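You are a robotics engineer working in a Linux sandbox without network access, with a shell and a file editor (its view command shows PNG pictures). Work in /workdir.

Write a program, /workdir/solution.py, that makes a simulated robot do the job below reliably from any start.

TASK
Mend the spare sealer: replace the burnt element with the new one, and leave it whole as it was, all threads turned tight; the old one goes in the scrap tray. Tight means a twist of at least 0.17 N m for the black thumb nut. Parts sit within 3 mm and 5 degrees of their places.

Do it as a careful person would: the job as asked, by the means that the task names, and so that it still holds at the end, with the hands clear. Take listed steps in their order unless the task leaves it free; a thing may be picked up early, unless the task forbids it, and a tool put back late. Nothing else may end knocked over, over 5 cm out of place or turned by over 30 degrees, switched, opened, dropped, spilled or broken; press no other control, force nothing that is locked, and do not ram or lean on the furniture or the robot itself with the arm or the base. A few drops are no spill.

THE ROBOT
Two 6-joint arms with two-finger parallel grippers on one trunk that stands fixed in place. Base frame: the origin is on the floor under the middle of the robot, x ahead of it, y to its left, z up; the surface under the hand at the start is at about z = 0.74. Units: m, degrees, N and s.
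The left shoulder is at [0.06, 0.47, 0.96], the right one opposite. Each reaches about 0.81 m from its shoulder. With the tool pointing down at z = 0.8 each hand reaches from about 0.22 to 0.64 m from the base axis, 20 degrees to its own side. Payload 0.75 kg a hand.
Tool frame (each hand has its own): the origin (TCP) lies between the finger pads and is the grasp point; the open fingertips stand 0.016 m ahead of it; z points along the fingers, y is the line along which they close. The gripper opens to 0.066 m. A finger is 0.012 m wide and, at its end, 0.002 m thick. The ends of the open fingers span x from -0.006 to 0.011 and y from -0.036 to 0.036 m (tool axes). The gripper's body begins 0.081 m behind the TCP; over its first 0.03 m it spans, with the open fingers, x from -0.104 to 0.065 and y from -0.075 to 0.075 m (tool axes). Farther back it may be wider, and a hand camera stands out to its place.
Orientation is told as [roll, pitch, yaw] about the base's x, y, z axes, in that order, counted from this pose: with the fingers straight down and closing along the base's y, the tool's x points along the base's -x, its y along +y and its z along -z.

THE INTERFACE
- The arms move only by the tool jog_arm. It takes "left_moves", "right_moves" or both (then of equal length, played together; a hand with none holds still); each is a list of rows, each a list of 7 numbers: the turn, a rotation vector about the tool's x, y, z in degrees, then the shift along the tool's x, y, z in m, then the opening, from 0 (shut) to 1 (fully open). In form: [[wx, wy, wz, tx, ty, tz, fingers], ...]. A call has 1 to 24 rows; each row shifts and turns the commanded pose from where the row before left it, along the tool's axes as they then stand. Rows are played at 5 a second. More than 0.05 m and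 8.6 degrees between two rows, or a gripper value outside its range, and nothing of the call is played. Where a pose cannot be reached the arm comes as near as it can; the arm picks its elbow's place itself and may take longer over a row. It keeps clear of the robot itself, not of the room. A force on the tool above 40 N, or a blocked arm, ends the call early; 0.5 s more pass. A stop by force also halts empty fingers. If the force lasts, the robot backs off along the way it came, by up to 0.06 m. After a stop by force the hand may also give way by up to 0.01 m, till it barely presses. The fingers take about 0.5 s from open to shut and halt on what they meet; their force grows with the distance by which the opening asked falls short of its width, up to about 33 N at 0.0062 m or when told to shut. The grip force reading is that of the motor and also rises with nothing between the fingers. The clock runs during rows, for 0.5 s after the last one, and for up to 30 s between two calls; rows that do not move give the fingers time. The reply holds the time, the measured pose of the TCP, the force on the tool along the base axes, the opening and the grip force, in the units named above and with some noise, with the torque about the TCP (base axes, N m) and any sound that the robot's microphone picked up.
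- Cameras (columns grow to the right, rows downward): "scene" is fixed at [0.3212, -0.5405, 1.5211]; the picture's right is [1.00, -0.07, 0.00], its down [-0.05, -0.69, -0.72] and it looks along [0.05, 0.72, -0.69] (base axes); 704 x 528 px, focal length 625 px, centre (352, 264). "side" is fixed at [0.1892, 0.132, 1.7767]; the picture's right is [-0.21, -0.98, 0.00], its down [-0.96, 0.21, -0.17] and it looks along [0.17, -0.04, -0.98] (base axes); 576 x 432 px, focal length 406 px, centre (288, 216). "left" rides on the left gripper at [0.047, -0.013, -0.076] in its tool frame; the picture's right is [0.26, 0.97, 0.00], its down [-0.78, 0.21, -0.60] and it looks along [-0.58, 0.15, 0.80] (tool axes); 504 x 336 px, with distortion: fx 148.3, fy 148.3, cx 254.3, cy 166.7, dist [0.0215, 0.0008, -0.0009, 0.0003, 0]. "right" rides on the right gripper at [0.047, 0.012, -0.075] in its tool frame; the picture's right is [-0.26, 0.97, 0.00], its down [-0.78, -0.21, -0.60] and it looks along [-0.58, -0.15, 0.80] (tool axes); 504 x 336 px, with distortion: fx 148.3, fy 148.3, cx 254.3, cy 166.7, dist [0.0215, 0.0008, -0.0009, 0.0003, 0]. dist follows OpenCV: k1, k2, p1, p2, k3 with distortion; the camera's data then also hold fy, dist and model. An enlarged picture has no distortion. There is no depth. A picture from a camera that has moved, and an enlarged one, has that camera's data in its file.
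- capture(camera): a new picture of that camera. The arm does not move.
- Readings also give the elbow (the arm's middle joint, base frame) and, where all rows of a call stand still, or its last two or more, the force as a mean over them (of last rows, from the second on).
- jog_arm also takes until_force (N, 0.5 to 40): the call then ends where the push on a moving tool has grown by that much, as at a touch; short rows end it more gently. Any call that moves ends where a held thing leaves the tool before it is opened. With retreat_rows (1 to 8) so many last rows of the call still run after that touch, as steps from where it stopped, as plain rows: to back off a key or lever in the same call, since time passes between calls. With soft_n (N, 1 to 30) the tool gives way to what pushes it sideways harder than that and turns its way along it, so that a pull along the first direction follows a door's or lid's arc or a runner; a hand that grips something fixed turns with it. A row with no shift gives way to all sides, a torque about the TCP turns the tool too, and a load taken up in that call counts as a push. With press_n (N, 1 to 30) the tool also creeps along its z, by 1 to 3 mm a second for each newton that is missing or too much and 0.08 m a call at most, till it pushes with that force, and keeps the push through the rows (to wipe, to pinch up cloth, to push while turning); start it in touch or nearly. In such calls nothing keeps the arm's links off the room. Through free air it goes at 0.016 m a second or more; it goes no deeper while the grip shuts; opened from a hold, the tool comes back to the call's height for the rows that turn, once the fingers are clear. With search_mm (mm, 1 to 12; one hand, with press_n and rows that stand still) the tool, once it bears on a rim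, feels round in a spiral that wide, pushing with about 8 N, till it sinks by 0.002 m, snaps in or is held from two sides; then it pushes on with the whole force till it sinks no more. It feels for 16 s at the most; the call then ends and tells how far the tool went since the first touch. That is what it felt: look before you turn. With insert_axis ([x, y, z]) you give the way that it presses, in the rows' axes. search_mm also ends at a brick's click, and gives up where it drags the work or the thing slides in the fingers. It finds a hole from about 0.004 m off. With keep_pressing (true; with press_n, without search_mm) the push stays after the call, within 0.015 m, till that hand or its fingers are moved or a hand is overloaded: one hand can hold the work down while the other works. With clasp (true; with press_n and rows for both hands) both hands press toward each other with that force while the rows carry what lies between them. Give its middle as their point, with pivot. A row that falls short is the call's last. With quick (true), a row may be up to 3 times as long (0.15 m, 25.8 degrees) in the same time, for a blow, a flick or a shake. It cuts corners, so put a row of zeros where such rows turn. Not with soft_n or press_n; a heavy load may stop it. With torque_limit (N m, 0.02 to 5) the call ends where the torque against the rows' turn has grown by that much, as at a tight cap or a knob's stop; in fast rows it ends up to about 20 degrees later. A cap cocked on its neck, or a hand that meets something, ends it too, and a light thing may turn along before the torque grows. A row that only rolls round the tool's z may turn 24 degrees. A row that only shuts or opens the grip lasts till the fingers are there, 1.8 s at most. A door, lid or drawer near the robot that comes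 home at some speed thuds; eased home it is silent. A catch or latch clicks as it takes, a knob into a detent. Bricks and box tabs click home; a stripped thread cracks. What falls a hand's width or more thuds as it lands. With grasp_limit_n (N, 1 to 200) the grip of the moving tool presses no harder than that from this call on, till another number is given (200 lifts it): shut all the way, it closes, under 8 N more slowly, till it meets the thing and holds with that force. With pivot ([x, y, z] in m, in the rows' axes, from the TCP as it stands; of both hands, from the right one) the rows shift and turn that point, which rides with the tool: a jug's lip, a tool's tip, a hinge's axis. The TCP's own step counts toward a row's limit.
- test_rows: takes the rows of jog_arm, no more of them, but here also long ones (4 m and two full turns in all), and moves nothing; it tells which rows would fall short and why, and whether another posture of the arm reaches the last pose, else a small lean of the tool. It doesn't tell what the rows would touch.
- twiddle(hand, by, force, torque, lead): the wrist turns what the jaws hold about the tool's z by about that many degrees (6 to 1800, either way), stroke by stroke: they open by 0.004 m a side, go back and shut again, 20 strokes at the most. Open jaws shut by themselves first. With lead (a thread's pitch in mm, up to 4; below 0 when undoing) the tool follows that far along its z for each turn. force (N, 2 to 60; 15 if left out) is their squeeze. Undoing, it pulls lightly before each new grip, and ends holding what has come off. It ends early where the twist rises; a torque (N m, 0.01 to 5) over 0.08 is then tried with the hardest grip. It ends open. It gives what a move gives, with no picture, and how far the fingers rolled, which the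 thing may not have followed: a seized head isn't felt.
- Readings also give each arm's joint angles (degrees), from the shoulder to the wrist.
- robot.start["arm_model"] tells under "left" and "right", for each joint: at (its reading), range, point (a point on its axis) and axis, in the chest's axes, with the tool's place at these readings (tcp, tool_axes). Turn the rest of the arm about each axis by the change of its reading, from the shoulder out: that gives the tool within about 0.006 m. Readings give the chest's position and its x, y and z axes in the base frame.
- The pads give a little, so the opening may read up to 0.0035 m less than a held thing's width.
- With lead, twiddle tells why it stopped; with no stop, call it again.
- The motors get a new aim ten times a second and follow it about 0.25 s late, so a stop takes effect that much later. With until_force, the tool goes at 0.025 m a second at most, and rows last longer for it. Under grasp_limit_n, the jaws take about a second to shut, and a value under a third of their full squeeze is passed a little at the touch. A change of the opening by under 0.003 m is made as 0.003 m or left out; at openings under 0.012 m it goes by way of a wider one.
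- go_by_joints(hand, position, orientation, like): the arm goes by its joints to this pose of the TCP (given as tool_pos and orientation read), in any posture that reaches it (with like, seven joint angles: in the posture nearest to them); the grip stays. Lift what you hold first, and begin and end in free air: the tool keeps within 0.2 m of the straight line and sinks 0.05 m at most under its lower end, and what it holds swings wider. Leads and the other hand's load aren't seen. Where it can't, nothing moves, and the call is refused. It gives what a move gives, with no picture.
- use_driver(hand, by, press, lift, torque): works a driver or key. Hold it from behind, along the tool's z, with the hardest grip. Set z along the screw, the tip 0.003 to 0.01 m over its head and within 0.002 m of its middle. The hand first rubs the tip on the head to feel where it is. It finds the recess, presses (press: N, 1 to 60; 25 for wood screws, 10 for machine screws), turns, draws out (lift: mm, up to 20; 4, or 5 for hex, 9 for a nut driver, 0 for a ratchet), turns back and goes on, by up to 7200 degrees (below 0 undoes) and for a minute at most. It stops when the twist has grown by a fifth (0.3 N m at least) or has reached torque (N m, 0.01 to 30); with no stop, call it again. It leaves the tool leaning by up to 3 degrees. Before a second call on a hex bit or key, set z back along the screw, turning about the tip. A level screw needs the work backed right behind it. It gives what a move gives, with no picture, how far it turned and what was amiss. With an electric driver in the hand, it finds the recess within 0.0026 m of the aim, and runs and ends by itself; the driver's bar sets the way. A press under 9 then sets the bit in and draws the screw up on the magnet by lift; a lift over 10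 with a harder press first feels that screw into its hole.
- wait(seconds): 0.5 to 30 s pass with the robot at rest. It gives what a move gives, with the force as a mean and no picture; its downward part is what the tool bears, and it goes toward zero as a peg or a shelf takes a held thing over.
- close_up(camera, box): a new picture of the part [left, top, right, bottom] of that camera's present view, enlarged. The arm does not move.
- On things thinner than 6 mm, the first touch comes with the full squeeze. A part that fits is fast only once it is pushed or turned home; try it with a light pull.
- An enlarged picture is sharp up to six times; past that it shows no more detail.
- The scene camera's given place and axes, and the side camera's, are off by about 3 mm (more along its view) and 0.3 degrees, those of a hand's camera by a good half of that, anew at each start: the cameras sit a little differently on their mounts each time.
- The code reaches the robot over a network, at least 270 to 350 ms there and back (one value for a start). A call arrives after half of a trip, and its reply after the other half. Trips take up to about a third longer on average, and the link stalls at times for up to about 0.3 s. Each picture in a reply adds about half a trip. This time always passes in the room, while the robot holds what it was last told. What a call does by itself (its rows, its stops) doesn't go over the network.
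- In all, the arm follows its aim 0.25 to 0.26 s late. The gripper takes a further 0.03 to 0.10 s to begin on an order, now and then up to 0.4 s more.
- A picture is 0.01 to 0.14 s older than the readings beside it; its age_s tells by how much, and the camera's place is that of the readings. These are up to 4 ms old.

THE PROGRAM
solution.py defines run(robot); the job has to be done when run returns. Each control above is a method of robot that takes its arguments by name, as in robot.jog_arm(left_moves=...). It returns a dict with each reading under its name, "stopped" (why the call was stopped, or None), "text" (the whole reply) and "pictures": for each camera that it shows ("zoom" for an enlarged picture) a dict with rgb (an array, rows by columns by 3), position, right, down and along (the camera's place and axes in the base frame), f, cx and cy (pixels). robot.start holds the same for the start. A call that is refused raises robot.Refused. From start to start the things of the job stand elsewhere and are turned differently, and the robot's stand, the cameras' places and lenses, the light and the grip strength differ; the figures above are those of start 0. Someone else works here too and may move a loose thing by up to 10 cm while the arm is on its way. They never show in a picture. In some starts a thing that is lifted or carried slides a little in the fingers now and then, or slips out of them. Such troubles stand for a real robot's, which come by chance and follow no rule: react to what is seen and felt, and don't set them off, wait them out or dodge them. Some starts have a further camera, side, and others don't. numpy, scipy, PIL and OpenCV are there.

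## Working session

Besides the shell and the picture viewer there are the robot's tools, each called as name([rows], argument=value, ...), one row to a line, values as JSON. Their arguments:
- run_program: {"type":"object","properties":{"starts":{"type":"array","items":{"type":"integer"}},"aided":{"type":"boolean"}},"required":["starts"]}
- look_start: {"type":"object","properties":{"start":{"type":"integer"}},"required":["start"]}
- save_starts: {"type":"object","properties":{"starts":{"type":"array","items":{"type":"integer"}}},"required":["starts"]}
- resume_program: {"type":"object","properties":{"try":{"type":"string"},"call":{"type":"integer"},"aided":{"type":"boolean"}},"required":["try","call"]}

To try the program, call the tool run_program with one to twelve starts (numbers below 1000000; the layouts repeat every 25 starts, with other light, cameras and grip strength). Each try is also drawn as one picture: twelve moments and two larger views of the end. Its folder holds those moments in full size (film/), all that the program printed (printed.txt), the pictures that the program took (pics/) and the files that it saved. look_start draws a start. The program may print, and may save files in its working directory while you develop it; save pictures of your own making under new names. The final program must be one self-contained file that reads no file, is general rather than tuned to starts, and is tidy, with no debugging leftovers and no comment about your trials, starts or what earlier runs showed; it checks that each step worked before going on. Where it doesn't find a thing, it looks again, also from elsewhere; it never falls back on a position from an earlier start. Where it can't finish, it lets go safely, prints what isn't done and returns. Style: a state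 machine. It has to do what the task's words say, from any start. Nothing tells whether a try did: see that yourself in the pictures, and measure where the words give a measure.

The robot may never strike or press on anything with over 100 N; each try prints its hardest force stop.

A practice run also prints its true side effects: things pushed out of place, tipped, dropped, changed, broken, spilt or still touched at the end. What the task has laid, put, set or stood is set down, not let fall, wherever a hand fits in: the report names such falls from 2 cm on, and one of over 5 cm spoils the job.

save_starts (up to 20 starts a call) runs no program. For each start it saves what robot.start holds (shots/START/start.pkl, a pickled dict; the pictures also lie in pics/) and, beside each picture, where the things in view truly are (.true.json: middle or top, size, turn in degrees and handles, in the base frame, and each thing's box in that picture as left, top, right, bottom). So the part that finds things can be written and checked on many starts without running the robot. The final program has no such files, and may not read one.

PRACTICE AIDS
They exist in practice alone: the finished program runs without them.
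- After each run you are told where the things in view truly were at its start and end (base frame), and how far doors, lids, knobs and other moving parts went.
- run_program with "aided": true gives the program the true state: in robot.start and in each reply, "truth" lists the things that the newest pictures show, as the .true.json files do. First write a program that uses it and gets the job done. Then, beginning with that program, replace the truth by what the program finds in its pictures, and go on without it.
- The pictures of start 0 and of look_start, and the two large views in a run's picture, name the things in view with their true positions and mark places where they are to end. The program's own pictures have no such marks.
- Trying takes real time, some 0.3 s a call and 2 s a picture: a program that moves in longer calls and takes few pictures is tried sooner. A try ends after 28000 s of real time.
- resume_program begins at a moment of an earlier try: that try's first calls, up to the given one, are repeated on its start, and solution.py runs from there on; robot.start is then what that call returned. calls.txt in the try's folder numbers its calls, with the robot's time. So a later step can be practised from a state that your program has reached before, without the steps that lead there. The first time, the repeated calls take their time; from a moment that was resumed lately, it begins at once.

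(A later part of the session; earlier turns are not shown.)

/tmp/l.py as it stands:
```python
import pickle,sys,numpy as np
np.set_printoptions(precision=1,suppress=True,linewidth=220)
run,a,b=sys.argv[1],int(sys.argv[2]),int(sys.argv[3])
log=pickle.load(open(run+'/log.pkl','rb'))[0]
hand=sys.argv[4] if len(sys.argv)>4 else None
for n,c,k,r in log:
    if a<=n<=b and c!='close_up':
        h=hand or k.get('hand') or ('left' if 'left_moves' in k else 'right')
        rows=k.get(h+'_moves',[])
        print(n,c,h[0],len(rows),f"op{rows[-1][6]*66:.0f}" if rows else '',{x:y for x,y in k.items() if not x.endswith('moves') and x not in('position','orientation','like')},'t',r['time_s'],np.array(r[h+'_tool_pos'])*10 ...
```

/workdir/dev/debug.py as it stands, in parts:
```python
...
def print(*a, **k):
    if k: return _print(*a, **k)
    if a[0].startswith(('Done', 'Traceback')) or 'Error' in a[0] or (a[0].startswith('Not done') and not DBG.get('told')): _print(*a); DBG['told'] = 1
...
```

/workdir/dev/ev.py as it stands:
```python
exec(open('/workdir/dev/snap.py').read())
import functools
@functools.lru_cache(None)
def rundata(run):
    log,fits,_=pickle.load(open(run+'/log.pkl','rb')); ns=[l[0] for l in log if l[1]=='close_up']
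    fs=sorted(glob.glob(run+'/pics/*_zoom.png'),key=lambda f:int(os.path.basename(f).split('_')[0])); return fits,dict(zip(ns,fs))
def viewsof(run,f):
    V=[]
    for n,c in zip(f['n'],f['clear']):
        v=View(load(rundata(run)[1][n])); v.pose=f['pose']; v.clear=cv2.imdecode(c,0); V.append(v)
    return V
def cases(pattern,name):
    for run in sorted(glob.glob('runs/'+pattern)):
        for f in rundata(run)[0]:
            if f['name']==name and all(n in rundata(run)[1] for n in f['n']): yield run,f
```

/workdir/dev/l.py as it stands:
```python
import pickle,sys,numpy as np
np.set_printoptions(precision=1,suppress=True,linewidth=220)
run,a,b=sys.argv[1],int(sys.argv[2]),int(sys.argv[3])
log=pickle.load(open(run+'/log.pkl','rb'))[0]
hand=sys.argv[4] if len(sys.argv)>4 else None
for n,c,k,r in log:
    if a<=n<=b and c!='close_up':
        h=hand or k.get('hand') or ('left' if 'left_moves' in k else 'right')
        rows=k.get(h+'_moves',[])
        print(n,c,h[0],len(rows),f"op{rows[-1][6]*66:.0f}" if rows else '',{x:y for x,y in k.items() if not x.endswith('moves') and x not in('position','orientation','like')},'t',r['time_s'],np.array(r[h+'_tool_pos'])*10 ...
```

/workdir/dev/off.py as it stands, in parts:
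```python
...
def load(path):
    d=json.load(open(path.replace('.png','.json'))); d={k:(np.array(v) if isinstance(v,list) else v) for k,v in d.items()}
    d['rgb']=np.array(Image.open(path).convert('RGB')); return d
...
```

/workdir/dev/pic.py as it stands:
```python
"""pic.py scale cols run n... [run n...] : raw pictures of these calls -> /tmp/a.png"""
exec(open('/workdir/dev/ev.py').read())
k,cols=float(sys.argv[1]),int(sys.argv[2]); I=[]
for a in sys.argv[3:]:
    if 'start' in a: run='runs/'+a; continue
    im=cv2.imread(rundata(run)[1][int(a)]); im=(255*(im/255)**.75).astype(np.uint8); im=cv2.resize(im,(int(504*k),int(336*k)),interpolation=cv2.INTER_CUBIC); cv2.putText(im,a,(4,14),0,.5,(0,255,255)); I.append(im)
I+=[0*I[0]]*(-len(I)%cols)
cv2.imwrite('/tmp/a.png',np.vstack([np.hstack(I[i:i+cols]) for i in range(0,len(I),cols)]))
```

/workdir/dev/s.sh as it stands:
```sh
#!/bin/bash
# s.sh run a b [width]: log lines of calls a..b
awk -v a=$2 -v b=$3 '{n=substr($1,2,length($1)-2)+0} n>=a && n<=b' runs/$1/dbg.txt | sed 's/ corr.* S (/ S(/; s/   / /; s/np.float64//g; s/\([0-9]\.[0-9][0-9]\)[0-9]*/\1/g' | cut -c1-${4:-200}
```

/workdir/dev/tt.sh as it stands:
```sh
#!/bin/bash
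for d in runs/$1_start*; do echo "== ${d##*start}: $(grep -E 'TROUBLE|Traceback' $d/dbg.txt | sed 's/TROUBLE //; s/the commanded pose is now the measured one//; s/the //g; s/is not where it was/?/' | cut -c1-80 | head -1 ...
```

run_program(starts=[12,13,14,15,16,17,18,19,20,21,22,23])

```text
start 12: the program ran to its end; ended at 1704 s after 924 calls; force stops 0; side effects: none; picture: runs/026_start12/film.png
truly, at the start (base frame, m): spare sealer middle [0.478, -0.098, 0.796], turned -99.0 degrees; new element middle [0.311, -0.044, 0.758], turned -99.0 degrees; jaw cover middle [0.474, -0.122, 0.802], turned -99.0 degrees; black thumb nut middle [0.489, -0.024, 0.814], turned -99.0 degrees; black thumb nut middle [0.459, -0.221, 0.814], turned -99.0 degrees; scrap tray top [0.592, -0.139, 0.744], turned -100.0 degrees; spare sealer arm middle [0.508, 0.101, 0.985], turned to 115.0 degrees (shut 0.0, open 115.0); folded red t-shirt middle [0.423, -0.39, 0.771], turned -99.0 degrees; folded grey t-shirt middle [0.421, -0.386, 0.75], turned -101.0 degrees; strip rest middle [0.355, -0.05, 0.748], turned -99.0 degrees; scrap tray middle [0.592, -0.139, 0.753], turned -100.0 degrees; yellow t-shirt middle [0.304, -0.612, 0.77], its own corners (two of the hem, then the upper outer ends) [[0.231, -0.578, 0.742], [0.288, -0.638, 0.744], [0.277, -0.694, 0.741], [0.265, -0.514, 0.741]], the middle of its top edge [0.396, -0.653, 0.749], 17% lying open
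truly, at the end (base frame, m): spare sealer middle [0.473, -0.099, 0.796], turned -99.0 degrees; new element middle [0.47, -0.123, 0.802], turned -98.0 degrees; jaw cover middle [0.47, -0.123, 0.802], turned -98.0 degrees; black thumb nut middle [0.485, -0.025, 0.814], turned 177.0 degrees; black thumb nut middle [0.455, -0.223, 0.814], turned -102.0 degrees; burnt element middle [0.549, -0.139, 0.746], turned -102.0 degrees; scrap tray top [0.551, -0.134, 0.744], turned -98.0 degrees; yellow t-shirt middle [0.304, -0.612, 0.77], its own corners (two of the hem, then the upper outer ends) [[0.231, -0.578, 0.742], [0.288, -0.638, 0.744], [0.277, -0.694, 0.741], [0.265, -0.514, 0.741]], the middle of its top edge [0.396, -0.653, 0.749], 17% lying open; folded red t-shirt middle [0.423, -0.39, 0.771], turned -99.0 degrees; folded grey t-shirt middle [0.421, -0.386, 0.75], turned -101.0 degrees
truly, parts that move: spare sealer arm turns from 0 (shut) to 115 (open) degrees: 115 at the start, 115 to 115 on the way, 115 at the end
Done: the new element is in, the cover is on, both nuts are tight and the old element is in the tray.

start 13: the program ran to its end; ended at 1746 s after 1008 calls; force stops 0; side effects: none; picture: runs/026_start13/film.png
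truly, at the start (base frame, m): spare sealer middle [0.464, -0.011, 0.796], turned -93.0 degrees; new element middle [0.306, 0.062, 0.758], turned -97.0 degrees; jaw cover middle [0.463, -0.036, 0.802], turned -93.0 degrees; black thumb nut middle [0.468, 0.064, 0.814], turned -93.0 degrees; black thumb nut middle [0.458, -0.136, 0.814], turned -93.0 degrees; scrap tray top [0.584, -0.063, 0.744], turned -94.0 degrees; spare sealer arm middle [0.474, 0.19, 0.985], turned to 115.0 degrees (shut 0.0, open 115.0); strip rest middle [0.35, 0.056, 0.748], turned -97.0 degrees; folded red t-shirt middle [0.443, -0.33, 0.771], turned -93.0 degrees; folded grey t-shirt middle [0.441, -0.326, 0.75], turned -95.0 degrees; scrap tray middle [0.584, -0.063, 0.753], turned -94.0 degrees
truly, at the end (base frame, m): spare sealer middle [0.463, -0.012, 0.796], turned -93.0 degrees; new element middle [0.462, -0.036, 0.802], turned -93.0 degrees; jaw cover middle [0.462, -0.037, 0.802], turned -93.0 degrees; black thumb nut middle [0.467, 0.063, 0.814], turned -117.0 degrees; black thumb nut middle [0.456, -0.136, 0.814], turned 164.0 degrees; burnt element middle [0.592, -0.073, 0.746], turned -89.0 degrees; scrap tray top [0.584, -0.063, 0.744], turned -94.0 degrees; yellow t-shirt middle [0.348, -0.563, 0.77], its own corners (two of the hem, then the upper outer ends) [[0.272, -0.537, 0.742], [0.335, -0.591, 0.744], [0.331, -0.648, 0.741], [0.299, -0.471, 0.741]], the middle of its top edge [0.445, -0.595, 0.749], 17% lying open; folded red t-shirt middle [0.443, -0.33, 0.771], turned -93.0 degrees; folded grey t-shirt middle [0.441, -0.326, 0.75], turned -95.0 degrees; spare sealer arm middle [0.474, 0.189, 0.985], turned to 115.0 degrees (shut 0.0, open 115.0)
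truly, parts that move: spare sealer arm turns from 0 (shut) to 115 (open) degrees: 115 at the start, 115 to 115 on the way, 115 at the end
Done: the new element is in, the cover is on, both nuts are tight and the old element is in the tray.

start 14: the program ran to its end; ended at 1681 s after 914 calls; force stops 0; side effects: none; picture: runs/026_start14/film.png
truly, at the start (base frame, m): spare sealer middle [0.473, 0.106, 0.796], turned -77.0 degrees; new element middle [0.306, -0.031, 0.758], turned -79.0 degrees; jaw cover middle [0.478, 0.081, 0.802], turned -77.0 degrees; black thumb nut middle [0.456, 0.179, 0.814], turned -77.0 degrees; black thumb nut middle [0.5, -0.016, 0.814], turned -77.0 degrees; scrap tray top [0.588, 0.085, 0.744], turned -80.0 degrees; spare sealer arm middle [0.429, 0.302, 0.985], turned to 115.0 degrees (shut 0.0, open 115.0); strip rest middle [0.35, -0.023, 0.748], turned -79.0 degrees; folded red t-shirt middle [0.518, -0.209, 0.771], turned -78.0 degrees; folded grey t-shirt middle [0.514, -0.206, 0.75], turned -81.0 degrees; scrap tray middle [0.588, 0.085, 0.753], turned -80.0 degrees
truly, at the end (base frame, m): spare sealer middle [0.47, 0.104, 0.796], turned -78.0 degrees; new element middle [0.475, 0.08, 0.802], turned -78.0 degrees; jaw cover middle [0.475, 0.079, 0.802], turned -78.0 degrees; black thumb nut middle [0.455, 0.178, 0.814], turned 107.0 degrees; black thumb nut middle [0.496, -0.018, 0.814], turned 114.0 degrees; burnt element middle [0.551, 0.089, 0.746], turned -81.0 degrees; scrap tray top [0.552, 0.079, 0.744], turned -78.0 degrees; spare sealer arm middle [0.429, 0.301, 0.985], turned to 115.0 degrees (shut 0.0, open 115.0); yellow t-shirt middle [0.483, -0.459, 0.77], its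 own corners (two of the hem, then the upper outer ends) [[0.403, -0.452, 0.742], [0.477, -0.489, 0.744], [0.487, -0.545, 0.741], [0.413, -0.381, 0.741]], the middle of its top edge [0.584, -0.465, 0.749], 17% lying open
truly, parts that move: spare sealer arm turns from 0 (shut) to 115 (open) degrees: 115 at the start, 115 to 115 on the way, 115 at the end
Done: the new element is in, the cover is on, both nuts are tight and the old element is in the tray.

start 15: the program ran to its end; ended at 1786 s after 947 calls; force stops 0; side effects: none; picture: runs/026_start15/film.png
truly, at the start (base frame, m): spare sealer middle [0.51, -0.105, 0.796], turned -105.0 degrees; new element middle [0.317, -0.059, 0.758], turned -104.0 degrees; jaw cover middle [0.503, -0.13, 0.802], turned -105.0 degrees; black thumb nut middle [0.529, -0.033, 0.814], turned -105.0 degrees; black thumb nut middle [0.478, -0.226, 0.814], turned -105.0 degrees; scrap tray top [0.616, -0.156, 0.744], turned -103.0 degrees; spare sealer arm middle [0.561, 0.089, 0.985], turned to 115.0 degrees (shut 0.0, open 115.0); strip rest middle [0.36, -0.07, 0.748], turned -104.0 degrees; folded red t-shirt middle [0.435, -0.398, 0.771], turned -102.0 degrees; folded grey t-shirt middle [0.433, -0.394, 0.75], turned -104.0 degrees
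truly, at the end (base frame, m): spare sealer middle [0.507, -0.106, 0.796], turned -106.0 degrees; new element middle [0.5, -0.13, 0.802], turned 74.0 degrees; jaw cover middle [0.501, -0.129, 0.802], turned -106.0 degrees; black thumb nut middle [0.527, -0.034, 0.814], turned -118.0 degrees; black thumb nut middle [0.472, -0.226, 0.814], turned -99.0 degrees; burnt element middle [0.581, -0.159, 0.746], turned -109.0 degrees; scrap tray top [0.579, -0.149, 0.744], turned -108.0 degrees; yellow t-shirt middle [0.305, -0.614, 0.77], its own corners (two of the hem, then the upper outer ends) [[0.234, -0.576, 0.742], [0.288, -0.639, 0.744], [0.274, -0.695, 0.741], [0.271, -0.515, 0.741]], the middle of its top edge [0.395, -0.66, 0.749], 17% lying open; folded red t-shirt middle [0.435, -0.398, 0.771], turned -102.0 degrees; folded grey t-shirt middle [0.433, -0.394, 0.75], turned -104.0 degrees
truly, parts that move: spare sealer arm turns from 0 (shut) to 115 (open) degrees: 115 at the start, 115 to 115 on the way, 115 at the end
Done: the new element is in, the cover is on, both nuts are tight and the old element is in the tray.

start 16: the program ran to its end; ended at 1793 s after 962 calls; force stops 0; side effects: none; picture: runs/026_start16/film.png
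truly, at the start (base frame, m): spare sealer middle [0.485, -0.094, 0.796], turned -99.0 degrees; new element middle [0.31, -0.111, 0.758], turned -99.0 degrees; jaw cover middle [0.481, -0.118, 0.802], turned -99.0 degrees; black thumb nut middle [0.496, -0.019, 0.814], turned -99.0 degrees; black thumb nut middle [0.467, -0.217, 0.814], turned -99.0 degrees; burnt element middle [0.481, -0.118, 0.802], turned -99.0 degrees; scrap tray top [0.605, -0.129, 0.744], turned -95.0 degrees; spare sealer arm middle [0.515, 0.105, 0.985], turned to 115.0 degrees (shut 0.0, open 115.0); folded red t-shirt middle [0.459, -0.394, 0.771], turned -94.0 degrees; folded grey t-shirt middle [0.456, -0.39, 0.75], turned -96.0 degrees; strip rest middle [0.354, -0.118, 0.748], turned -99.0 degrees; yellow t-shirt middle [0.359, -0.625, 0.77], its own corners (two of the hem, then the upper outer ends) [[0.283, -0.597, 0.742], [0.345, -0.652, 0.744], [0.339, -0.709, 0.741], [0.312, -0.531, 0.741]], the middle of its top edge [0.454, -0.658, 0.749], 17% lying open; scrap tray middle [0.605, -0.129, 0.753], turned -95.0 degrees
truly, at the end (base frame, m): spare sealer middle [0.485, -0.095, 0.796], turned -99.0 degrees; new element middle [0.481, -0.121, 0.802], turned -99.0 degrees; jaw cover middle [0.481, -0.12, 0.802], turned -99.0 degrees; black thumb nut middle [0.496, -0.021, 0.814], turned 93.0 degrees; black thumb nut middle [0.465, -0.219, 0.814], turned -92.0 degrees; burnt element middle [0.567, -0.133, 0.746], turned -103.0 degrees; scrap tray top [0.566, -0.128, 0.744], turned -101.0 degrees; yellow t-shirt middle [0.359, -0.625, 0.77], its own corners (two of the hem, then the upper outer ends) [[0.283, -0.597, 0.742], [0.345, -0.652, 0.744], [0.339, -0.709, 0.741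], [0.312, -0.531, 0.741]], the middle of its top edge [0.454, -0.658, 0.749], 17% lying open; folded red t-shirt middle [0.459, -0.394, 0.771], turned -94.0 degrees; folded grey t-shirt middle [0.456, -0.39, 0.75], turned -96.0 degrees
truly, parts that move: spare sealer arm turns from 0 (shut) to 115 (open) degrees: 115 at the start, 115 to 115 on the way, 115 at the end
Done: the new element is in, the cover is on, both nuts are tight and the old element is in the tray.

start 17: the program ran to its end; ended at 1625 s after 815 calls; force stops 0; side effects: none; picture: runs/026_start17/film.png
truly, at the start (base frame, m): spare sealer middle [0.449, 0.113, 0.796], turned -75.0 degrees; new element middle [0.287, 0.084, 0.758], turned -73.0 degrees; jaw cover middle [0.456, 0.089, 0.802], turned -75.0 degrees; black thumb nut middle [0.43, 0.186, 0.814], turned -75.0 degrees; black thumb nut middle [0.482, -0.008, 0.814], turned -75.0 degrees; burnt element middle [0.456, 0.089, 0.802], turned -75.0 degrees; scrap tray top [0.557, 0.109, 0.744], turned -77.0 degrees; spare sealer arm middle [0.397, 0.307, 0.985], turned to 115.0 degrees (shut 0.0, open 115.0); strip rest middle [0.329, 0.097, 0.748], turned -73.0 degrees; folded red t-shirt middle [0.501, -0.188, 0.771], turned -75.0 degrees; folded grey t-shirt middle [0.498, -0.185, 0.75], turned -78.0 degrees; scrap tray middle [0.557, 0.109, 0.753], turned -77.0 degrees; sealer leaflet middle [0.732, 0.141, 0.873], turned -69.0 degrees
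truly, at the end (base frame, m): spare sealer middle [0.447, 0.112, 0.796], turned -76.0 degrees; new element middle [0.453, 0.086, 0.802], turned -76.0 degrees; jaw cover middle [0.453, 0.086, 0.802], turned -76.0 degrees; black thumb nut middle [0.429, 0.184, 0.814], turned -30.0 degrees; black thumb nut middle [0.477, -0.01, 0.814], turned -96.0 degrees; burnt element middle [0.53, 0.1, 0.746], turned -75.0 degrees; scrap tray top [0.526, 0.103, 0.744], turned -76.0 degrees; spare sealer arm middle [0.399, 0.307, 0.985], turned to 115.0 degrees (shut 0.0, open 115.0); yellow t-shirt middle [0.48, -0.439, 0.77], its own corners (two of the hem, then the upper outer ends) [[0.399, -0.437, 0.742], [0.476, -0.469, 0.744], [0.488, -0.525, 0.741], [0.406, -0.365, 0.741]], the middle of its top edge [0.581, -0.44, 0.749], 17% lying open
truly, parts that move: spare sealer arm turns from 0 (shut) to 115 (open) degrees: 115 at the start, 115 to 115 on the way, 115 at the end
Done: the new element is in, the cover is on, both nuts are tight and the old element is in the tray.

start 18: the program ran to its end; ended at 1199 s after 904 calls; force stops 0; side effects: none; picture: runs/026_start18/film.png
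truly, at the start (base frame, m): spare sealer middle [0.517, 0.137, 0.796], turned -92.0 degrees; new element middle [0.342, 0.089, 0.758], turned -94.0 degrees; jaw cover middle [0.516, 0.112, 0.802], turned -92.0 degrees; black thumb nut middle [0.519, 0.212, 0.814], turned -92.0 degrees; black thumb nut middle [0.512, 0.012, 0.814], turned -92.0 degrees; scrap tray top [0.625, 0.097, 0.744], turned -87.0 degrees; spare sealer arm middle [0.524, 0.337, 0.985], turned to 115.0 degrees (shut 0.0, open 115.0); strip rest middle [0.386, 0.086, 0.748], turned -94.0 degrees; folded red t-shirt middle [0.516, -0.185, 0.771], turned -86.0 degrees; folded grey t-shirt middle [0.513, -0.181, 0.75], turned -89.0 degrees; scrap tray middle [0.625, 0.097, 0.753], turned -87.0 degrees
truly, at the end (base frame, m): 
truly, parts that move: spare sealer arm turns from 0 (shut) to 115 (open) degrees: 115 at the start, 115 to 115 on the way, 115 at the end
Not done: rear nut to the strip rest

start 19: the program ran to its end; ended at 1827 s after 975 calls; force stops 0; side effects: none; picture: runs/026_start19/film.png
truly, at the start (base frame, m): spare sealer middle [0.481, 0.085, 0.796], turned -88.0 degrees; new element middle [0.316, 0.037, 0.758], turned -97.0 degrees; jaw cover middle [0.482, 0.06, 0.802], turned -88.0 degrees; black thumb nut middle [0.478, 0.16, 0.814], turned -88.0 degrees; black thumb nut middle [0.486, -0.04, 0.814], turned -88.0 degrees; scrap tray top [0.611, 0.066, 0.744], turned -88.0 degrees; spare sealer arm middle [0.474, 0.286, 0.985], turned to 115.0 degrees (shut 0.0, open 115.0); strip rest middle [0.36, 0.032, 0.748], turned -97.0 degrees; folded red t-shirt middle [0.497, -0.214, 0.771], turned -87.0 degrees; folded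 grey t-shirt middle [0.494, -0.211, 0.75], turned -90.0 degrees; scrap tray middle [0.611, 0.066, 0.753], turned -88.0 degrees; yellow t-shirt middle [0.425, -0.456, 0.77], its own corners (two of the hem, then the upper outer ends) [[0.347, -0.437, 0.742], [0.415, -0.484, 0.744], [0.415, -0.542, 0.741], [0.367, -0.368, 0.741]], the middle of its top edge [0.524, -0.477, 0.749], 17% lying open
truly, at the end (base frame, m): spare sealer middle [0.477, 0.084, 0.796], turned -89.0 degrees; new element middle [0.477, 0.06, 0.802], turned -89.0 degrees; jaw cover middle [0.477, 0.059, 0.802], turned -89.0 degrees; black thumb nut middle [0.476, 0.159, 0.814], turned -98.0 degrees; black thumb nut middle [0.479, -0.041, 0.814], turned -129.0 degrees; burnt element middle [0.625, 0.081, 0.746], turned -86.0 degrees; scrap tray top [0.611, 0.066, 0.744], turned -88.0 degrees; yellow t-shirt middle [0.425, -0.456, 0.77], its own corners (two of the hem, then the upper outer ends) [[0.347, -0.437, 0.742], [0.415, -0.484, 0.744], [0.415, -0.542, 0.741], [0.367, -0.368, 0.741]], the middle of its top edge [0.524, -0.477, 0.749], 17% lying open; spare sealer arm middle [0.475, 0.285, 0.985], turned to 115.0 degrees (shut 0.0, open 115.0)
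truly, parts that move: spare sealer arm turns from 0 (shut) to 115 (open) degrees: 115 at the start, 115 to 115 on the way, 115 at the end
Done: the new element is in, the cover is on, both nuts are tight and the old element is in the tray.

start 20: the program ran to its end; ended at 1682 s after 936 calls; force stops 0; side effects: none; picture: runs/026_start20/film.png
truly, at the start (base frame, m): spare sealer middle [0.444, -0.043, 0.796], turned -91.0 degrees; new element middle [0.287, -0.011, 0.758], turned -90.0 degrees; jaw cover middle [0.444, -0.068, 0.802], turned -91.0 degrees; black thumb nut middle [0.446, 0.032, 0.814], turned -91.0 degrees; black thumb nut middle [0.442, -0.168, 0.814], turned -91.0 degrees; burnt element middle [0.444, -0.068, 0.802], turned -91.0 degrees; scrap tray top [0.569, -0.095, 0.744], turned -91.0 degrees; spare sealer arm middle [0.448, 0.158, 0.985], turned to 115.0 degrees (shut 0.0, open 115.0); strip rest middle [0.331, -0.011, 0.748], turned -90.0 degrees; folded red t-shirt middle [0.444, -0.37, 0.771], turned -89.0 degrees; folded grey t-shirt middle [0.441, -0.366, 0.75], turned -92.0 degrees; scrap tray middle [0.569, -0.095, 0.753], turned -91.0 degrees; sealer leaflet middle [0.771, -0.097, 0.873], turned -85.0 degrees
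truly, at the end (base frame, m): spare sealer middle [0.441, -0.044, 0.796], turned -92.0 degrees; new element middle [0.439, -0.069, 0.802], turned -93.0 degrees; jaw cover middle [0.44, -0.069, 0.802], turned -93.0 degrees; black thumb nut middle [0.444, 0.031, 0.814], turned -84.0 degrees; black thumb nut middle [0.435, -0.169, 0.814], turned -26.0 degrees; burnt element middle [0.574, -0.107, 0.746], turned -89.0 degrees; scrap tray top [0.566, -0.095, 0.744], turned -91.0 degrees; yellow t-shirt middle [0.362, -0.608, 0.77], its own corners (two of the hem, then the upper outer ends) [[0.284, -0.586, 0.742], [0.35, -0.636, 0.744], [0.349, -0.694, 0.741], [0.308, -0.518, 0.741]], the middle of its top edge [0.46, -0.634, 0.749], 17% lying open; folded red t-shirt middle [0.444, -0.37, 0.771], turned -89.0 degrees; folded grey t-shirt middle [0.441, -0.366, 0.75], turned -92.0 degrees; spare sealer arm middle [0.449, 0.157, 0.985], turned to 115.0 degrees (shut 0.0, open 115.0)
truly, parts that move: spare sealer arm turns from 0 (shut) to 115 (open) degrees: 115 at the start, 115 to 115 on the way, 115 at the end
Done: the new element is in, the cover is on, both nuts are tight and the old element is in the tray.

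start 21: the program ran to its end; ended at 1638 s after 876 calls; force stops 0; side effects: none; picture: runs/026_start21/film.png
truly, at the start (base frame, m): spare sealer middle [0.446, 0.055, 0.796], turned -77.0 degrees; new element middle [0.272, 0.035, 0.758], turned -81.0 degrees; jaw cover middle [0.451, 0.03, 0.802], turned -77.0 degrees; black thumb nut middle [0.429, 0.128, 0.814], turned -77.0 degrees; black thumb nut middle [0.474, -0.067, 0.814], turned -77.0 degrees; scrap tray top [0.56, 0.042, 0.744], turned -78.0 degrees; spare sealer arm middle [0.4, 0.25, 0.985], turned to 115.0 degrees (shut 0.0, open 115.0); strip rest middle [0.316, 0.042, 0.748], turned -81.0 degrees; folded red t-shirt middle [0.5, -0.254, 0.771], turned -76.0 degrees; folded grey t-shirt middle [0.496, -0.251, 0.75], turned -79.0 degrees; scrap tray middle [0.56, 0.042, 0.753], turned -78.0 degrees
truly, at the end (base frame, m): spare sealer middle [0.443, 0.055, 0.796], turned -78.0 degrees; new element middle [0.448, 0.03, 0.802], turned -78.0 degrees; jaw cover middle [0.448, 0.031, 0.802], turned -78.0 degrees; black thumb nut middle [0.427, 0.128, 0.814], turned -57.0 degrees; black thumb nut middle [0.469, -0.067, 0.814], turned -20.0 degrees; burnt element middle [0.534, 0.048, 0.746], turned -79.0 degrees; scrap tray top [0.528, 0.037, 0.744], turned -75.0 degrees; spare sealer arm middle [0.4, 0.251, 0.985], turned to 115.0 degrees (shut 0.0, open 115.0); yellow t-shirt middle [0.473, -0.505, 0.77], its own corners (two of the hem, then the upper outer ends) [[0.393, -0.501, 0.742], [0.469, -0.535, 0.744], [0.48, -0.591, 0.741], [0.401, -0.43, 0.741]], the middle of its top edge [0.575, -0.508, 0.749], 17% lying open
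truly, parts that move: spare sealer arm turns from 0 (shut) to 115 (open) degrees: 115 at the start, 115 to 115 on the way, 115 at the end
Done: the new element is in, the cover is on, both nuts are tight and the old element is in the tray.

start 22: the program ran to its end; ended at 1874 s after 1034 calls; force stops 0; side effects: none; picture: runs/026_start22/film.png
truly, at the start (base frame, m): spare sealer middle [0.482, -0.046, 0.796], turned -84.0 degrees; new element middle [0.298, 0.001, 0.758], turned -79.0 degrees; jaw cover middle [0.485, -0.071, 0.802], turned -84.0 degrees; black thumb nut middle [0.474, 0.029, 0.814], turned -84.0 degrees; black thumb nut middle [0.496, -0.17, 0.814], turned -84.0 degrees; scrap tray top [0.602, -0.052, 0.744], turned -83.0 degrees; spare sealer arm middle [0.461, 0.154, 0.985], turned to 115.0 degrees (shut 0.0, open 115.0); strip rest middle [0.341, 0.01, 0.748], turned -79.0 degrees; folded red t-shirt middle [0.515, -0.341, 0.771], turned -82.0 degrees; folded grey t-shirt middle [0.512, -0.338, 0.75], turned -84.0 degrees; scrap tray middle [0.602, -0.052, 0.753], turned -83.0 degrees
truly, at the end (base frame, m): spare sealer middle [0.479, -0.047, 0.796], turned -85.0 degrees; new element middle [0.483, -0.072, 0.802], turned -85.0 degrees; jaw cover middle [0.482, -0.073, 0.802], turned -85.0 degrees; black thumb nut middle [0.472, 0.027, 0.814], turned -97.0 degrees; black thumb nut middle [0.491, -0.172, 0.814], turned -83.0 degrees; burnt element middle [0.573, -0.067, 0.746], turned -85.0 degrees; scrap tray top [0.568, -0.058, 0.744], turned -88.0 degrees; yellow t-shirt middle [0.466, -0.589, 0.77], its own corners (two of the hem, then the upper outer ends) [[0.387, -0.577, 0.742], [0.459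, -0.618, 0.744], [0.465, -0.675, 0.741], [0.4, -0.507, 0.741]], the middle of its top edge [0.567, -0.601, 0.749], 17% lying open; folded red t-shirt middle [0.515, -0.341, 0.771], turned -82.0 degrees; folded grey t-shirt middle [0.512, -0.338, 0.75], turned -84.0 degrees; spare sealer arm middle [0.461, 0.152, 0.985], turned to 115.0 degrees (shut 0.0, open 115.0)
truly, parts that move: spare sealer arm turns from 0 (shut) to 115 (open) degrees: 115 at the start, 115 to 115 on the way, 115 at the end
Done: the new element is in, the cover is on, both nuts are tight and the old element is in the tray.

start 23: the program ran to its end; ended at 1678 s after 967 calls; force stops 0; side effects: none; picture: runs/026_start23/film.png
truly, at the start (base frame, m): spare sealer middle [0.472, -0.059, 0.796], turned -98.0 degrees; new element middle [0.302, -0.011, 0.758], turned -113.0 degrees; jaw cover middle [0.468, -0.084, 0.802], turned -98.0 degrees; black thumb nut middle [0.482, 0.015, 0.814], turned -98.0 degrees; black thumb nut middle [0.454, -0.183, 0.814], turned -98.0 degrees; burnt element middle [0.468, -0.084, 0.802], turned -98.0 degrees; scrap tray top [0.584, -0.108, 0.744], turned -98.0 degrees; spare sealer arm middle [0.5, 0.14, 0.985], turned to 115.0 degrees (shut 0.0, open 115.0); folded red t-shirt middle [0.425, -0.365, 0.771], turned -97.0 degrees; folded grey t-shirt middle [0.422, -0.361, 0.75], turned -99.0 degrees; strip rest middle [0.342, -0.028, 0.748], turned -113.0 degrees; scrap tray middle [0.584, -0.108, 0.753], turned -98.0 degrees
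truly, at the end (base frame, m): spare sealer middle [0.471, -0.06, 0.796], turned -99.0 degrees; new element middle [0.468, -0.084, 0.802], turned -99.0 degrees; jaw cover middle [0.468, -0.084, 0.802], turned -99.0 degrees; black thumb nut middle [0.482, 0.014, 0.814], turned -89.0 degrees; black thumb nut middle [0.452, -0.184, 0.814], turned 153.0 degrees; burnt element middle [0.552, -0.105, 0.746], turned -99.0 degrees; scrap tray top [0.545, -0.104, 0.744], turned -100.0 degrees; yellow t-shirt middle [0.313, -0.591, 0.77], its own corners (two of the hem, then the upper outer ends) [[0.239, -0.56, 0.742], [0.298, -0.618, 0.744], [0.29, -0.674, 0.741], [0.271, -0.495, 0.741]], the middle of its top edge [0.407, -0.629, 0.749], 17% lying open; folded red t-shirt middle [0.425, -0.365, 0.771], turned -97.0 degrees; folded grey t-shirt middle [0.422, -0.361, 0.75], turned -99.0 degrees
truly, parts that move: spare sealer arm turns from 0 (shut) to 115 (open) degrees: 115 at the start, 115 to 115 on the way, 115 at the end
Done: the new element is in, the cover is on, both nuts are tight and the old element is in the tray.
```

```bash
cd /workdir; dev/tt.sh 026 | cut -c1-700; grep -E "STATE|TROUBLE" runs/026_start18/dbg.txt | cut -c1-90 | head -40
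```

```text
== 12: [511] cover did not go onto its studs|
== 13: [405] scrap tray ?|[414] scrap tray ?|[423] scrap tray ?|[457] burnt element ?|
== 14: [738] front nut did not go onto its studs|
== 15: [397] right hand was stopped in row 5 (right hand): held thing left tool; |[472] sealer ?|
== 16: [439] right hand was stopped in row 7 (right hand): held thing left tool; |
== 17: 
== 18: [350] rear nut ?|[415] rear nut is not to be found|[477] rear nut is not to be found|[537] rear nut is not to be found|[596] rear nut is not to be found|[654] rear nut is not to be found|[716] rear nut is not to be found|[779] rear nut is not to be found|[841] rear nut is not to be found|[902] rear nut is not to be found|
== 19: [520] left hand was stopped in row 6 (left hand): held thing left tool; |
== 20: 
== 21: [697] front nut ?|
== 22: 
== 23: [426] scrap tray ?|[504] right hand was stopped in row 12 (right hand): held thing left tool; |
[0] STATE survey [('front nut', 'strip rest')] t=0
[6] STATE calibrate [('front nut', 'strip rest')] t=6
[16] STATE calibrate [('front nut', 'strip rest')] t=23
[26] STATE search [('front nut', 'strip rest')] t=43
[28] STATE search [('front nut', 'strip rest')] t=47
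[30] STATE search [('front nut', 'strip rest')] t=50
[35] STATE undo [('front nut', 'strip rest')] t=52
[190] STATE set_down [('front nut', 'strip rest')] t=364
[203] STATE undo [('rear nut', 'strip rest')] t=381
[350] TROUBLE the rear nut is not where it was
[350] STATE back_off [('rear nut', 'strip rest')] t=680
[352] STATE search [('rear nut', 'strip rest')] t=684
[415] TROUBLE the rear nut is not to be found
[415] STATE back_off [('rear nut', 'strip rest')] t=741
[416] STATE search [('rear nut', 'strip rest')] t=745
[477] TROUBLE the rear nut is not to be found
[477] STATE back_off [('rear nut', 'strip rest')] t=797
[478] STATE search [('rear nut', 'strip rest')] t=802
[537] TROUBLE the rear nut is not to be found
[537] STATE back_off [('rear nut', 'strip rest')] t=852
[538] STATE search [('rear nut', 'strip rest')] t=856
[596] TROUBLE the rear nut is not to be found
[596] STATE back_off [('rear nut', 'strip rest')] t=903
[597] STATE search [('rear nut', 'strip rest')] t=908
[654] TROUBLE the rear nut is not to be found
[654] STATE back_off [('rear nut', 'strip rest')] t=959
[655] STATE search [('rear nut', 'strip rest')] t=964
[716] TROUBLE the rear nut is not to be found
[716] STATE back_off [('rear nut', 'strip rest')] t=1017
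[717] STATE search [('rear nut', 'strip rest')] t=1022
[779] TROUBLE the rear nut is not to be found
[779] STATE back_off [('rear nut', 'strip rest')] t=1075
[780] STATE search [('rear nut', 'strip rest')] t=1081
[841] TROUBLE the rear nut is not to be found
[841] STATE back_off [('rear nut', 'strip rest')] t=1134
[842] STATE search [('rear nut', 'strip rest')] t=1139
[902] TROUBLE the rear nut is not to be found
[902] STATE finish [('rear nut', 'strip rest')] t=1189
```

View /workdir/runs/026_start18/film.png

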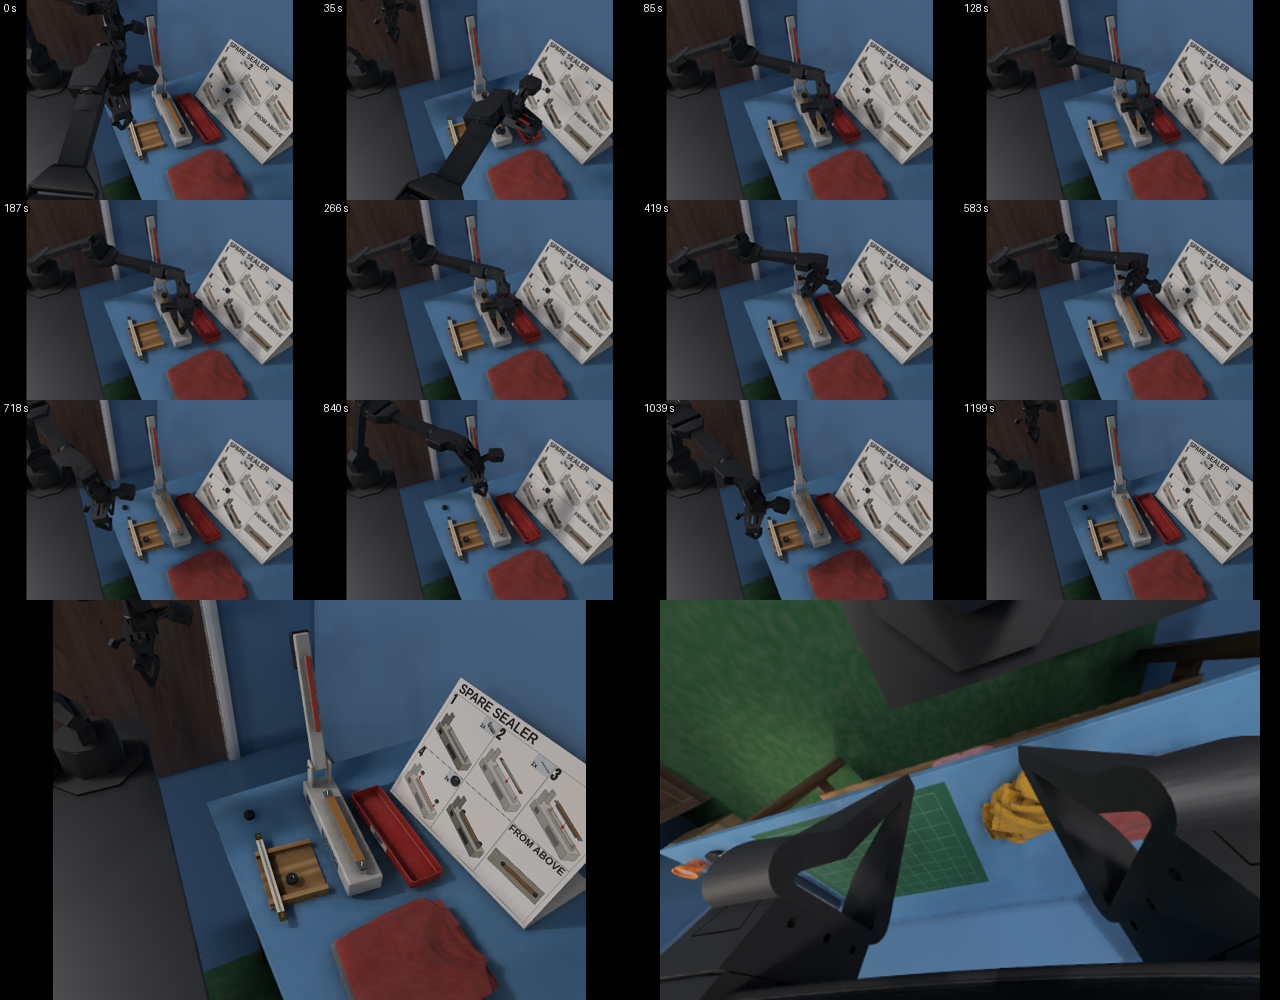

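```bash
cd /workdir && dev/s.sh 026_start18 203 352 150 | grep -E "see rear" | sed -E 's/moved.*onS//; s/see rear nut//' | tr '\n' ' '; echo; python dev/l.py runs/026_start18 326 350 | cut -c1-125; dev/s.sh 026_start18 352 415 150 | grep -E "see rear" | sed -E 's/moved.*onS//; s/see rear nut//' | tr '\n' ' '
```

```text
[206]   True 0.84 34 n6/9  (-100.7 -0.2 66.7) [209]   True 0.97 46 n0/1  (-100.6 -0.2 66.8) [212]   True 0.85 41 n3/9  (-100.6 -0.1 67.2) [216]   True 0.94 45 n0/1  (-100.8 -0.1 67.1) [222]   True 0.98 47 n0/1  (-100.7 -0.1 67.2) [228]   True 0.94 45 n0/1  (-100.6 -0.1 67.9) [234]   True 0.96 46 n0/1  (-100.8 -0.1 67.8) [240]   True 0.97 46 n0/1  (-100.6 -0.1 68.2) [246]   True 0.98 47 n0/1  (-100.8 -0.1 68.1) [252]   True 0.98 47 n0/1  (-100.8 -0.1 68.4) [258]   True 0.96 46 n0/1  (-100.8 -0.1 68.7) [264]   True 0.94 45 n0/1  (-100.7 -0.1 69.2) [270]   True 0.97 46 n0/1  (-100.7 -0.1 69.0) [276]   True 0.97 46 n0/1  (-100.6 -0.1 69.4) [282]   True 0.94 45 n0/1  (-100.9 -0.1 69.9) [288]   True 0.97 46 n0/1  (-100.8 -0.1 69.9) [294]   True 0.94 45 n0/1  (-101.0 -0.2 70.2) [300]   True 0.97 46 n0/1  (-100.9 -0.2 70.3) [306]   True 0.96 46 n0/1  (-100.9 -0.2 70.5) [312]   True 0.95 46 n0/1  (-100.8 -0.2 71.0) [318]   True 0.97 46 n0/1  (-100.7 -0.2 71.0) [324]   True 0.96 46 n0/1  (-100.8 -0.2 71.3) [330]   True 0.95 46 n0/1  (-100.7 -0.2 71.8) [336]   True 0.97 46 n0/1  (-101.0 -0.2 71.9) [343]   True 0.98 47 n0/1  (-100.8 -0.2 71.7) [350]   False 0.29 12 n4/9  (-92.8 4.2 74.3) 
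326 jog_arm l 18 op0 {} t 632.5 [521.2 203.7 829.5] [ -0.1  18.7 -45.2] F [ 8.9 -4.7 -0.5] T [0.14, 0.13, -0.16] w 23.6 32.5 
327 jog_arm l 3 op37 {} t 634.0 [519.7 204.5 825.3] [ -0.4  19.1 -45.2] F [ 2.9 -1.5  1.9] T [-0.04, 0.02, -0.12] w 36.6 0.1 
328 jog_arm l 18 op37 {} t 638.4 [510.5 203.6 832.1] [   0.4   20.4 -151.5] F [ 9.4 -8.4 -3.8] T [-0.01, -0.07, 0.07] w 36.6 
331 jog_arm l 2 op0 {} t 641.1 [510.3 203.4 832.2] [   0.5   20.4 -151.6] F [ 7.4 -6.9 -0.2] T [0.09, 0.07, 0.11] w 23.9 32.3
332 jog_arm l 18 op0 {} t 645.5 [520.8 204.3 830.2] [ -0.2  18.8 -45.2] F [-21.8  13.4  -0.2] T [-0.18, -0.32, -0.22] w 23.9 
333 jog_arm l 3 op37 {} t 646.9 [519.1 205.1 824.4] [ -0.4  19.4 -45.2] F [12.5 -7.4  0.1] T [0.08, 0.08, -0.13] w 36.9 0.1 
334 jog_arm l 18 op37 {} t 651.4 [510.  202.4 832.9] [   0.5   20.4 -151.4] F [ 11.7 -10.4  -4.1] T [-0.03, 0.1, 0.24] w 36.9
337 jog_arm l 2 op0 {} t 653.6 [509.5 202.9 832.9] [   0.5   20.4 -151.6] F [ 5.2 -4.6 -0.3] T [-0.07, -0.12, 0.02] w 23.9 32
338 jog_arm l 18 op0 {} t 658.1 [521.5 203.7 835.7] [ -0.2  18.6 -45.3] F [-7.9  4.   1.5] T [-0.07, -0.06, -0.15] w 23.9 33.
339 jog_arm l 3 op0 {} t 659.6 [520.  204.  838.2] [ -0.3  19.  -45.1] F [10.8 -7.9 -3.5] T [-0.01, 0.09, 0.08] w 23.9 33.0 
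340 jog_arm l 4 op37 {} t 661.2 [520.2 204.1 827.7] [ -0.2  19.  -45. ] F [-1.8  2.   1. ] T [-0.05, -0.03, -0.16] w 36.9 0.1
341 jog_arm l 18 op37 {} t 665.6 [509.4 203.  833.5] [   0.2   20.3 -151.4] F [10.4 -9.8 -4.2] T [0.09, 0.04, 0.14] w 36.9 0.
344 jog_arm l 2 op0 {} t 667.7 [509.4 203.  833.6] [   0.2   20.3 -151.8] F [ 11.7 -10.6  -0.1] T [0.21, 0.1, 0.13] w 23.9 33
345 jog_arm l 18 op0 {} t 672.1 [521.1 203.2 837.8] [  0.   18.8 -45.2] F [-7.4  3.4  2.1] T [0.07, 0.09, -0.11] w 23.6 33.3 
346 jog_arm l 3 op0 {} t 673.7 [521.6 203.4 840. ] [ -0.1  18.6 -45.1] F [12.9 -8.9 -3.7] T [0.01, -0.08, 0.05] w 23.6 32.5 
347 jog_arm l 4 op37 {} t 675.2 [520.1 204.4 830. ] [ -0.3  19.1 -45.2] F [-6.4  3.1  2.2] T [0.02, 0.15, -0.08] w 36.6 0.1 
348 jog_arm l 18 op37 {} t 679.7 [510.2 202.5 832.8] [   0.5   20.3 -151.2] F [ 12.  -10.   -3.9] T [0.0, 0.08, 0.19] w 36.6 
[355]   False 0.46 11 n0/6  (-97.4 -6.2 68.4) [357]   False 0.30 14 n3/9  (-98.2 -5.9 69.9) [359]   False 0.25 1 n5/9  (-28.5 100.3 2.2) [360]   False 0.00 0 n0/9  (-37.4 86.2 32.0) [366]   False 0.23 6 n8/9  (-3.1 -277.0 48.6) [367]   False 0.00 0 n0/9  (-100.0 0.1 71.3) [369]   False 0.19 9 n4/9  (14.8 -275.7 50.3) [371]   False 0.15 7 n4/9  (-4.3 -266.0 16.5) [373]   False 0.31 8 n7/9  (52.9 -163.0 49.5) [374]   False 0.00 0 n0/9  (-99.9 0.2 71.3) [376]   False 0.15 7 n1/9  (9.9 -271.1 50.3) [378]   False 0.18 8 n1/9  (4.9 -266.7 32.3) [380]   False 0.31 8 n7/9  (52.8 -158.5 48.3) [381]   False 0.00 0 n0/9  (-99.9 0.2 71.3) [383]   False 0.11 6 n1/9  (2.0 -264.7 32.3) [385]   False 0.17 8 n8/9  (0.9 -279.1 50.3) [387]   False 0.12 3 n0/3  (-100.5 2.7 75.2) [389]   False 0.20 10 n8/9  (-107.2 -8.2 69.3) [391]   False 0.07 1 n2/9  (-118.4 108.0 49.5) [393]   False 0.50 0 n3/9  (-112.3 129.2 50.0) [395]   False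 0.46 11 n0/9  (-94.1 -3.3 65.2) [397]   False 0.32 16 n5/9  (-94.2 -7.0 70.0) [399]   False 0.22 2 n5/9  (-118.1 95.6 31.6) [401]   False 0.50 0 n4/9  (-129.0 117.6 16.0) [403]   False 0.00 0 n0/7  (-100.0 0.0 71.3) [404]   False 0.00 0 n0/9  (-100.0 0.0 71.3) [406]   False 0.14 0 n3/9  (-233.7 186.7 49.9) [408]   False 0.15 2 n8/9  (-41.3 184.1 32.4) [410]   False 0.58 14 n0/9  (-99.7 -6.7 62.7) [412]   False 0.26 12 n0/9  (-101.8 -6.4 69.7) [414]   False 0.12 2 n6/9  (-22.5 13.0 1.8) [415]   False 0.00 0 n0/9  (-220.6 21.2 32.0) 
```

```bash
cd /workdir && python dev/l.py runs/026_start18 360 366 | cut -c1-60; python dev/pic.py 1 3 026_start18 410 363 364 355 366 380; cat > /tmp/a.py <<'E'
import pickle,glob,re,numpy as np
out=[]
for run in sorted(glob.glob('runs/02[1236]_*')):
    log=pickle.load(open(run+'/log.pkl','rb'))[0]; txt=open(run+'/dbg.txt').read()
    st=[(int(a),b) for a,b in re.findall(r'\[(\d+)\] STATE (\w+)',txt)]
    for (a,s),(b,_) in zip(st,st[1:]):
        if s!='undo': continue
        L=[l for l in log if a<l[0]<=b and l[1]=='jog_arm']; ends=[]; res=[]
        for p,l,nx in zip(L,L[1:],L[2:]):
            h=list(l[2])[0][:-6]
            if h+'_moves' not in p[2]: continue
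            r,pr=l[2][h+'_moves'],p[2][h+'_moves']; z=lambda x:x[3][h+'_tool_pos'][2]*1000
            if r[-1][6]==0 and len(r)>4 and len(pr)==2 and pr[-1][6]==0: ends.append(z(l))
            if r[-1][6]==0 and len(r)==3 and pr[-1][6]==0 and len(pr)>4: res.append(f"{ends[-1]-ends[-2]:.1f}/{z(l)-z(p):.1f}{'+' if nx[2][h+'_moves'][-1][6]==0 else '-'}")
        out.append(','.join(res))
print(' '.join(out))
E
python /tmp/a.py
```

```text
361 jog_arm l 17 op66 {} t 698.0 [ 226.9  520.5 1001.5] [ 0.
364 jog_arm l 24 op66 {} t 704.8 [250.3  58.  898.2] [ -0.2 
365 jog_arm l 2 op66 {} t 706.1 [250.7  57.3 898.5] [ -0.3 -Traceback (most recent call last):
  File "/workdir/dev/pic.py", line 6, in <module>
    im=cv2.imread(rundata(run)[1][int(a)]); im=(255*(im/255)**.75).astype(np.uint8); im=cv2.resize(im,(int(504*k),int(336*k)),interpolation=cv2.INTER_CUBIC); cv2.putText(im,a,(4,14),0,.5,(0,255,255)); I.append(im)
                  ~~~~~~~~~~~~~~~^^^^^^^^
KeyError: 364
Traceback (most recent call last):
  File "/tmp/a.py", line 14, in <module>
    if r[-1][6]==0 and len(r)==3 and pr[-1][6]==0 and len(pr)>4: res.append(f"{ends[-1]-ends[-2]:.1f}/{z(l)-z(p):.1f}{'+' if nx[2][h+'_moves'][-1][6]==0 else '-'}")
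                                                                                        ~~~~^^^^
IndexError: list index out of range
```

View /tmp/a.png

```text
The path /tmp/a.png does not exist. Please provide a valid path.
```

```bash
cd /workdir && python dev/pic.py 1 3 026_start18 410 362 363 355 366 380; sed -i 's/ends=\[\]/ends=[0,0]/' /tmp/a.py; python /tmp/a.py
```

```text
 5.0/6.0+ 3.8/6.0+  5.3/6.7+ 3.7/10.0+ 5.8/6.3+ 3.7/3.1+ 4.1/5.1+ 5.5/8.6+ 5.9/9.0+ 4.5/9.2+ 5.1/5.1+ 3.6/5.5+ 6.8/5.4+ 5.1/2.9-,0.1/6.2+ 5.3/4.7+ 4.0/3.9+  5.6/4.4+ 4.4/11.3+ 3.7/6.6+ 3.6/5.9+ 5.6/5.2+  3.3/7.8+ 1.2/6.2+           -2.2/-0.1-,-0.2/-0.1-,0.3/0.0-,0.9/0.1-,0.9/-0.1-,-0.2/-0.1-,-0.5/0.0-,1.0/0.0-,0.1/-0.1-,1.8/-0.1-,-1.2/-0.1-,1.7/-0.1-,2.7/2.4+ 3.2/8.6+ 5.4/9.3+ 3.8/7.5+ 3.2/6.9+ 4.8/4.4+ 1.0/6.4+ 5.5/6.0+ 3.9/4.2+           3.4/9.7+ 4.0/8.6+ 3.4/10.1+ 6.7/5.0+ 6.0/7.9+ 5.1/6.3+ 4.5/3.6+ 4.0/8.1+  4.6/6.2+ 2.4/3.9+ 4.4/6.5+ 5.4/4.1+ 4.7/6.6+ 4.4/6.0+ 6.0/5.4+ 4.6/5.1+ 6.3/6.9+ 832.1/-0.1-,-1.5/-0.1-,0.7/0.0-,-0.2/0.0-,0.7/0.0-,1.3/-0.1-,0.2/-0.1-,-0.1/0.0-,0.1/0.0-,0.7/-0.1-,0.5/0.0-,1.7/-0.1-,-1.4/-0.1-,5.1/0.1+ 6.9/6.6+  3.4/7.0+ 2.0/6.7+ 5.4/5.1+ 5.0/6.3+ 7.1/4.9+ 6.4/3.7+ 1.5/8.5+ 4.7/6.0+ 4.7/7.7+ 3.2/5.1+ 4.8/10.2+ 4.2/5.9+ 7.0/15.0+ -0.8/5.9+ 2.7/8.5+ 5.7/4.3+ 6.1/7.0+ 5.2/4.2+ 3.6/5.5+ 3.6/4.4+ 6.3/7.9+ 3.7/3.6+ 5.6/6.5+ 2.9/8.8+ 5.5/2.5-,2.1/2.2-  4.4/5.4+ 4.4/5.2+ 6.8/7.7+ 2.4/5.2+ 5.7/5.3+ 2.2/6.8+ 3.6/7.5+ 0.8/3.1+ 5.4/4.9+
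```

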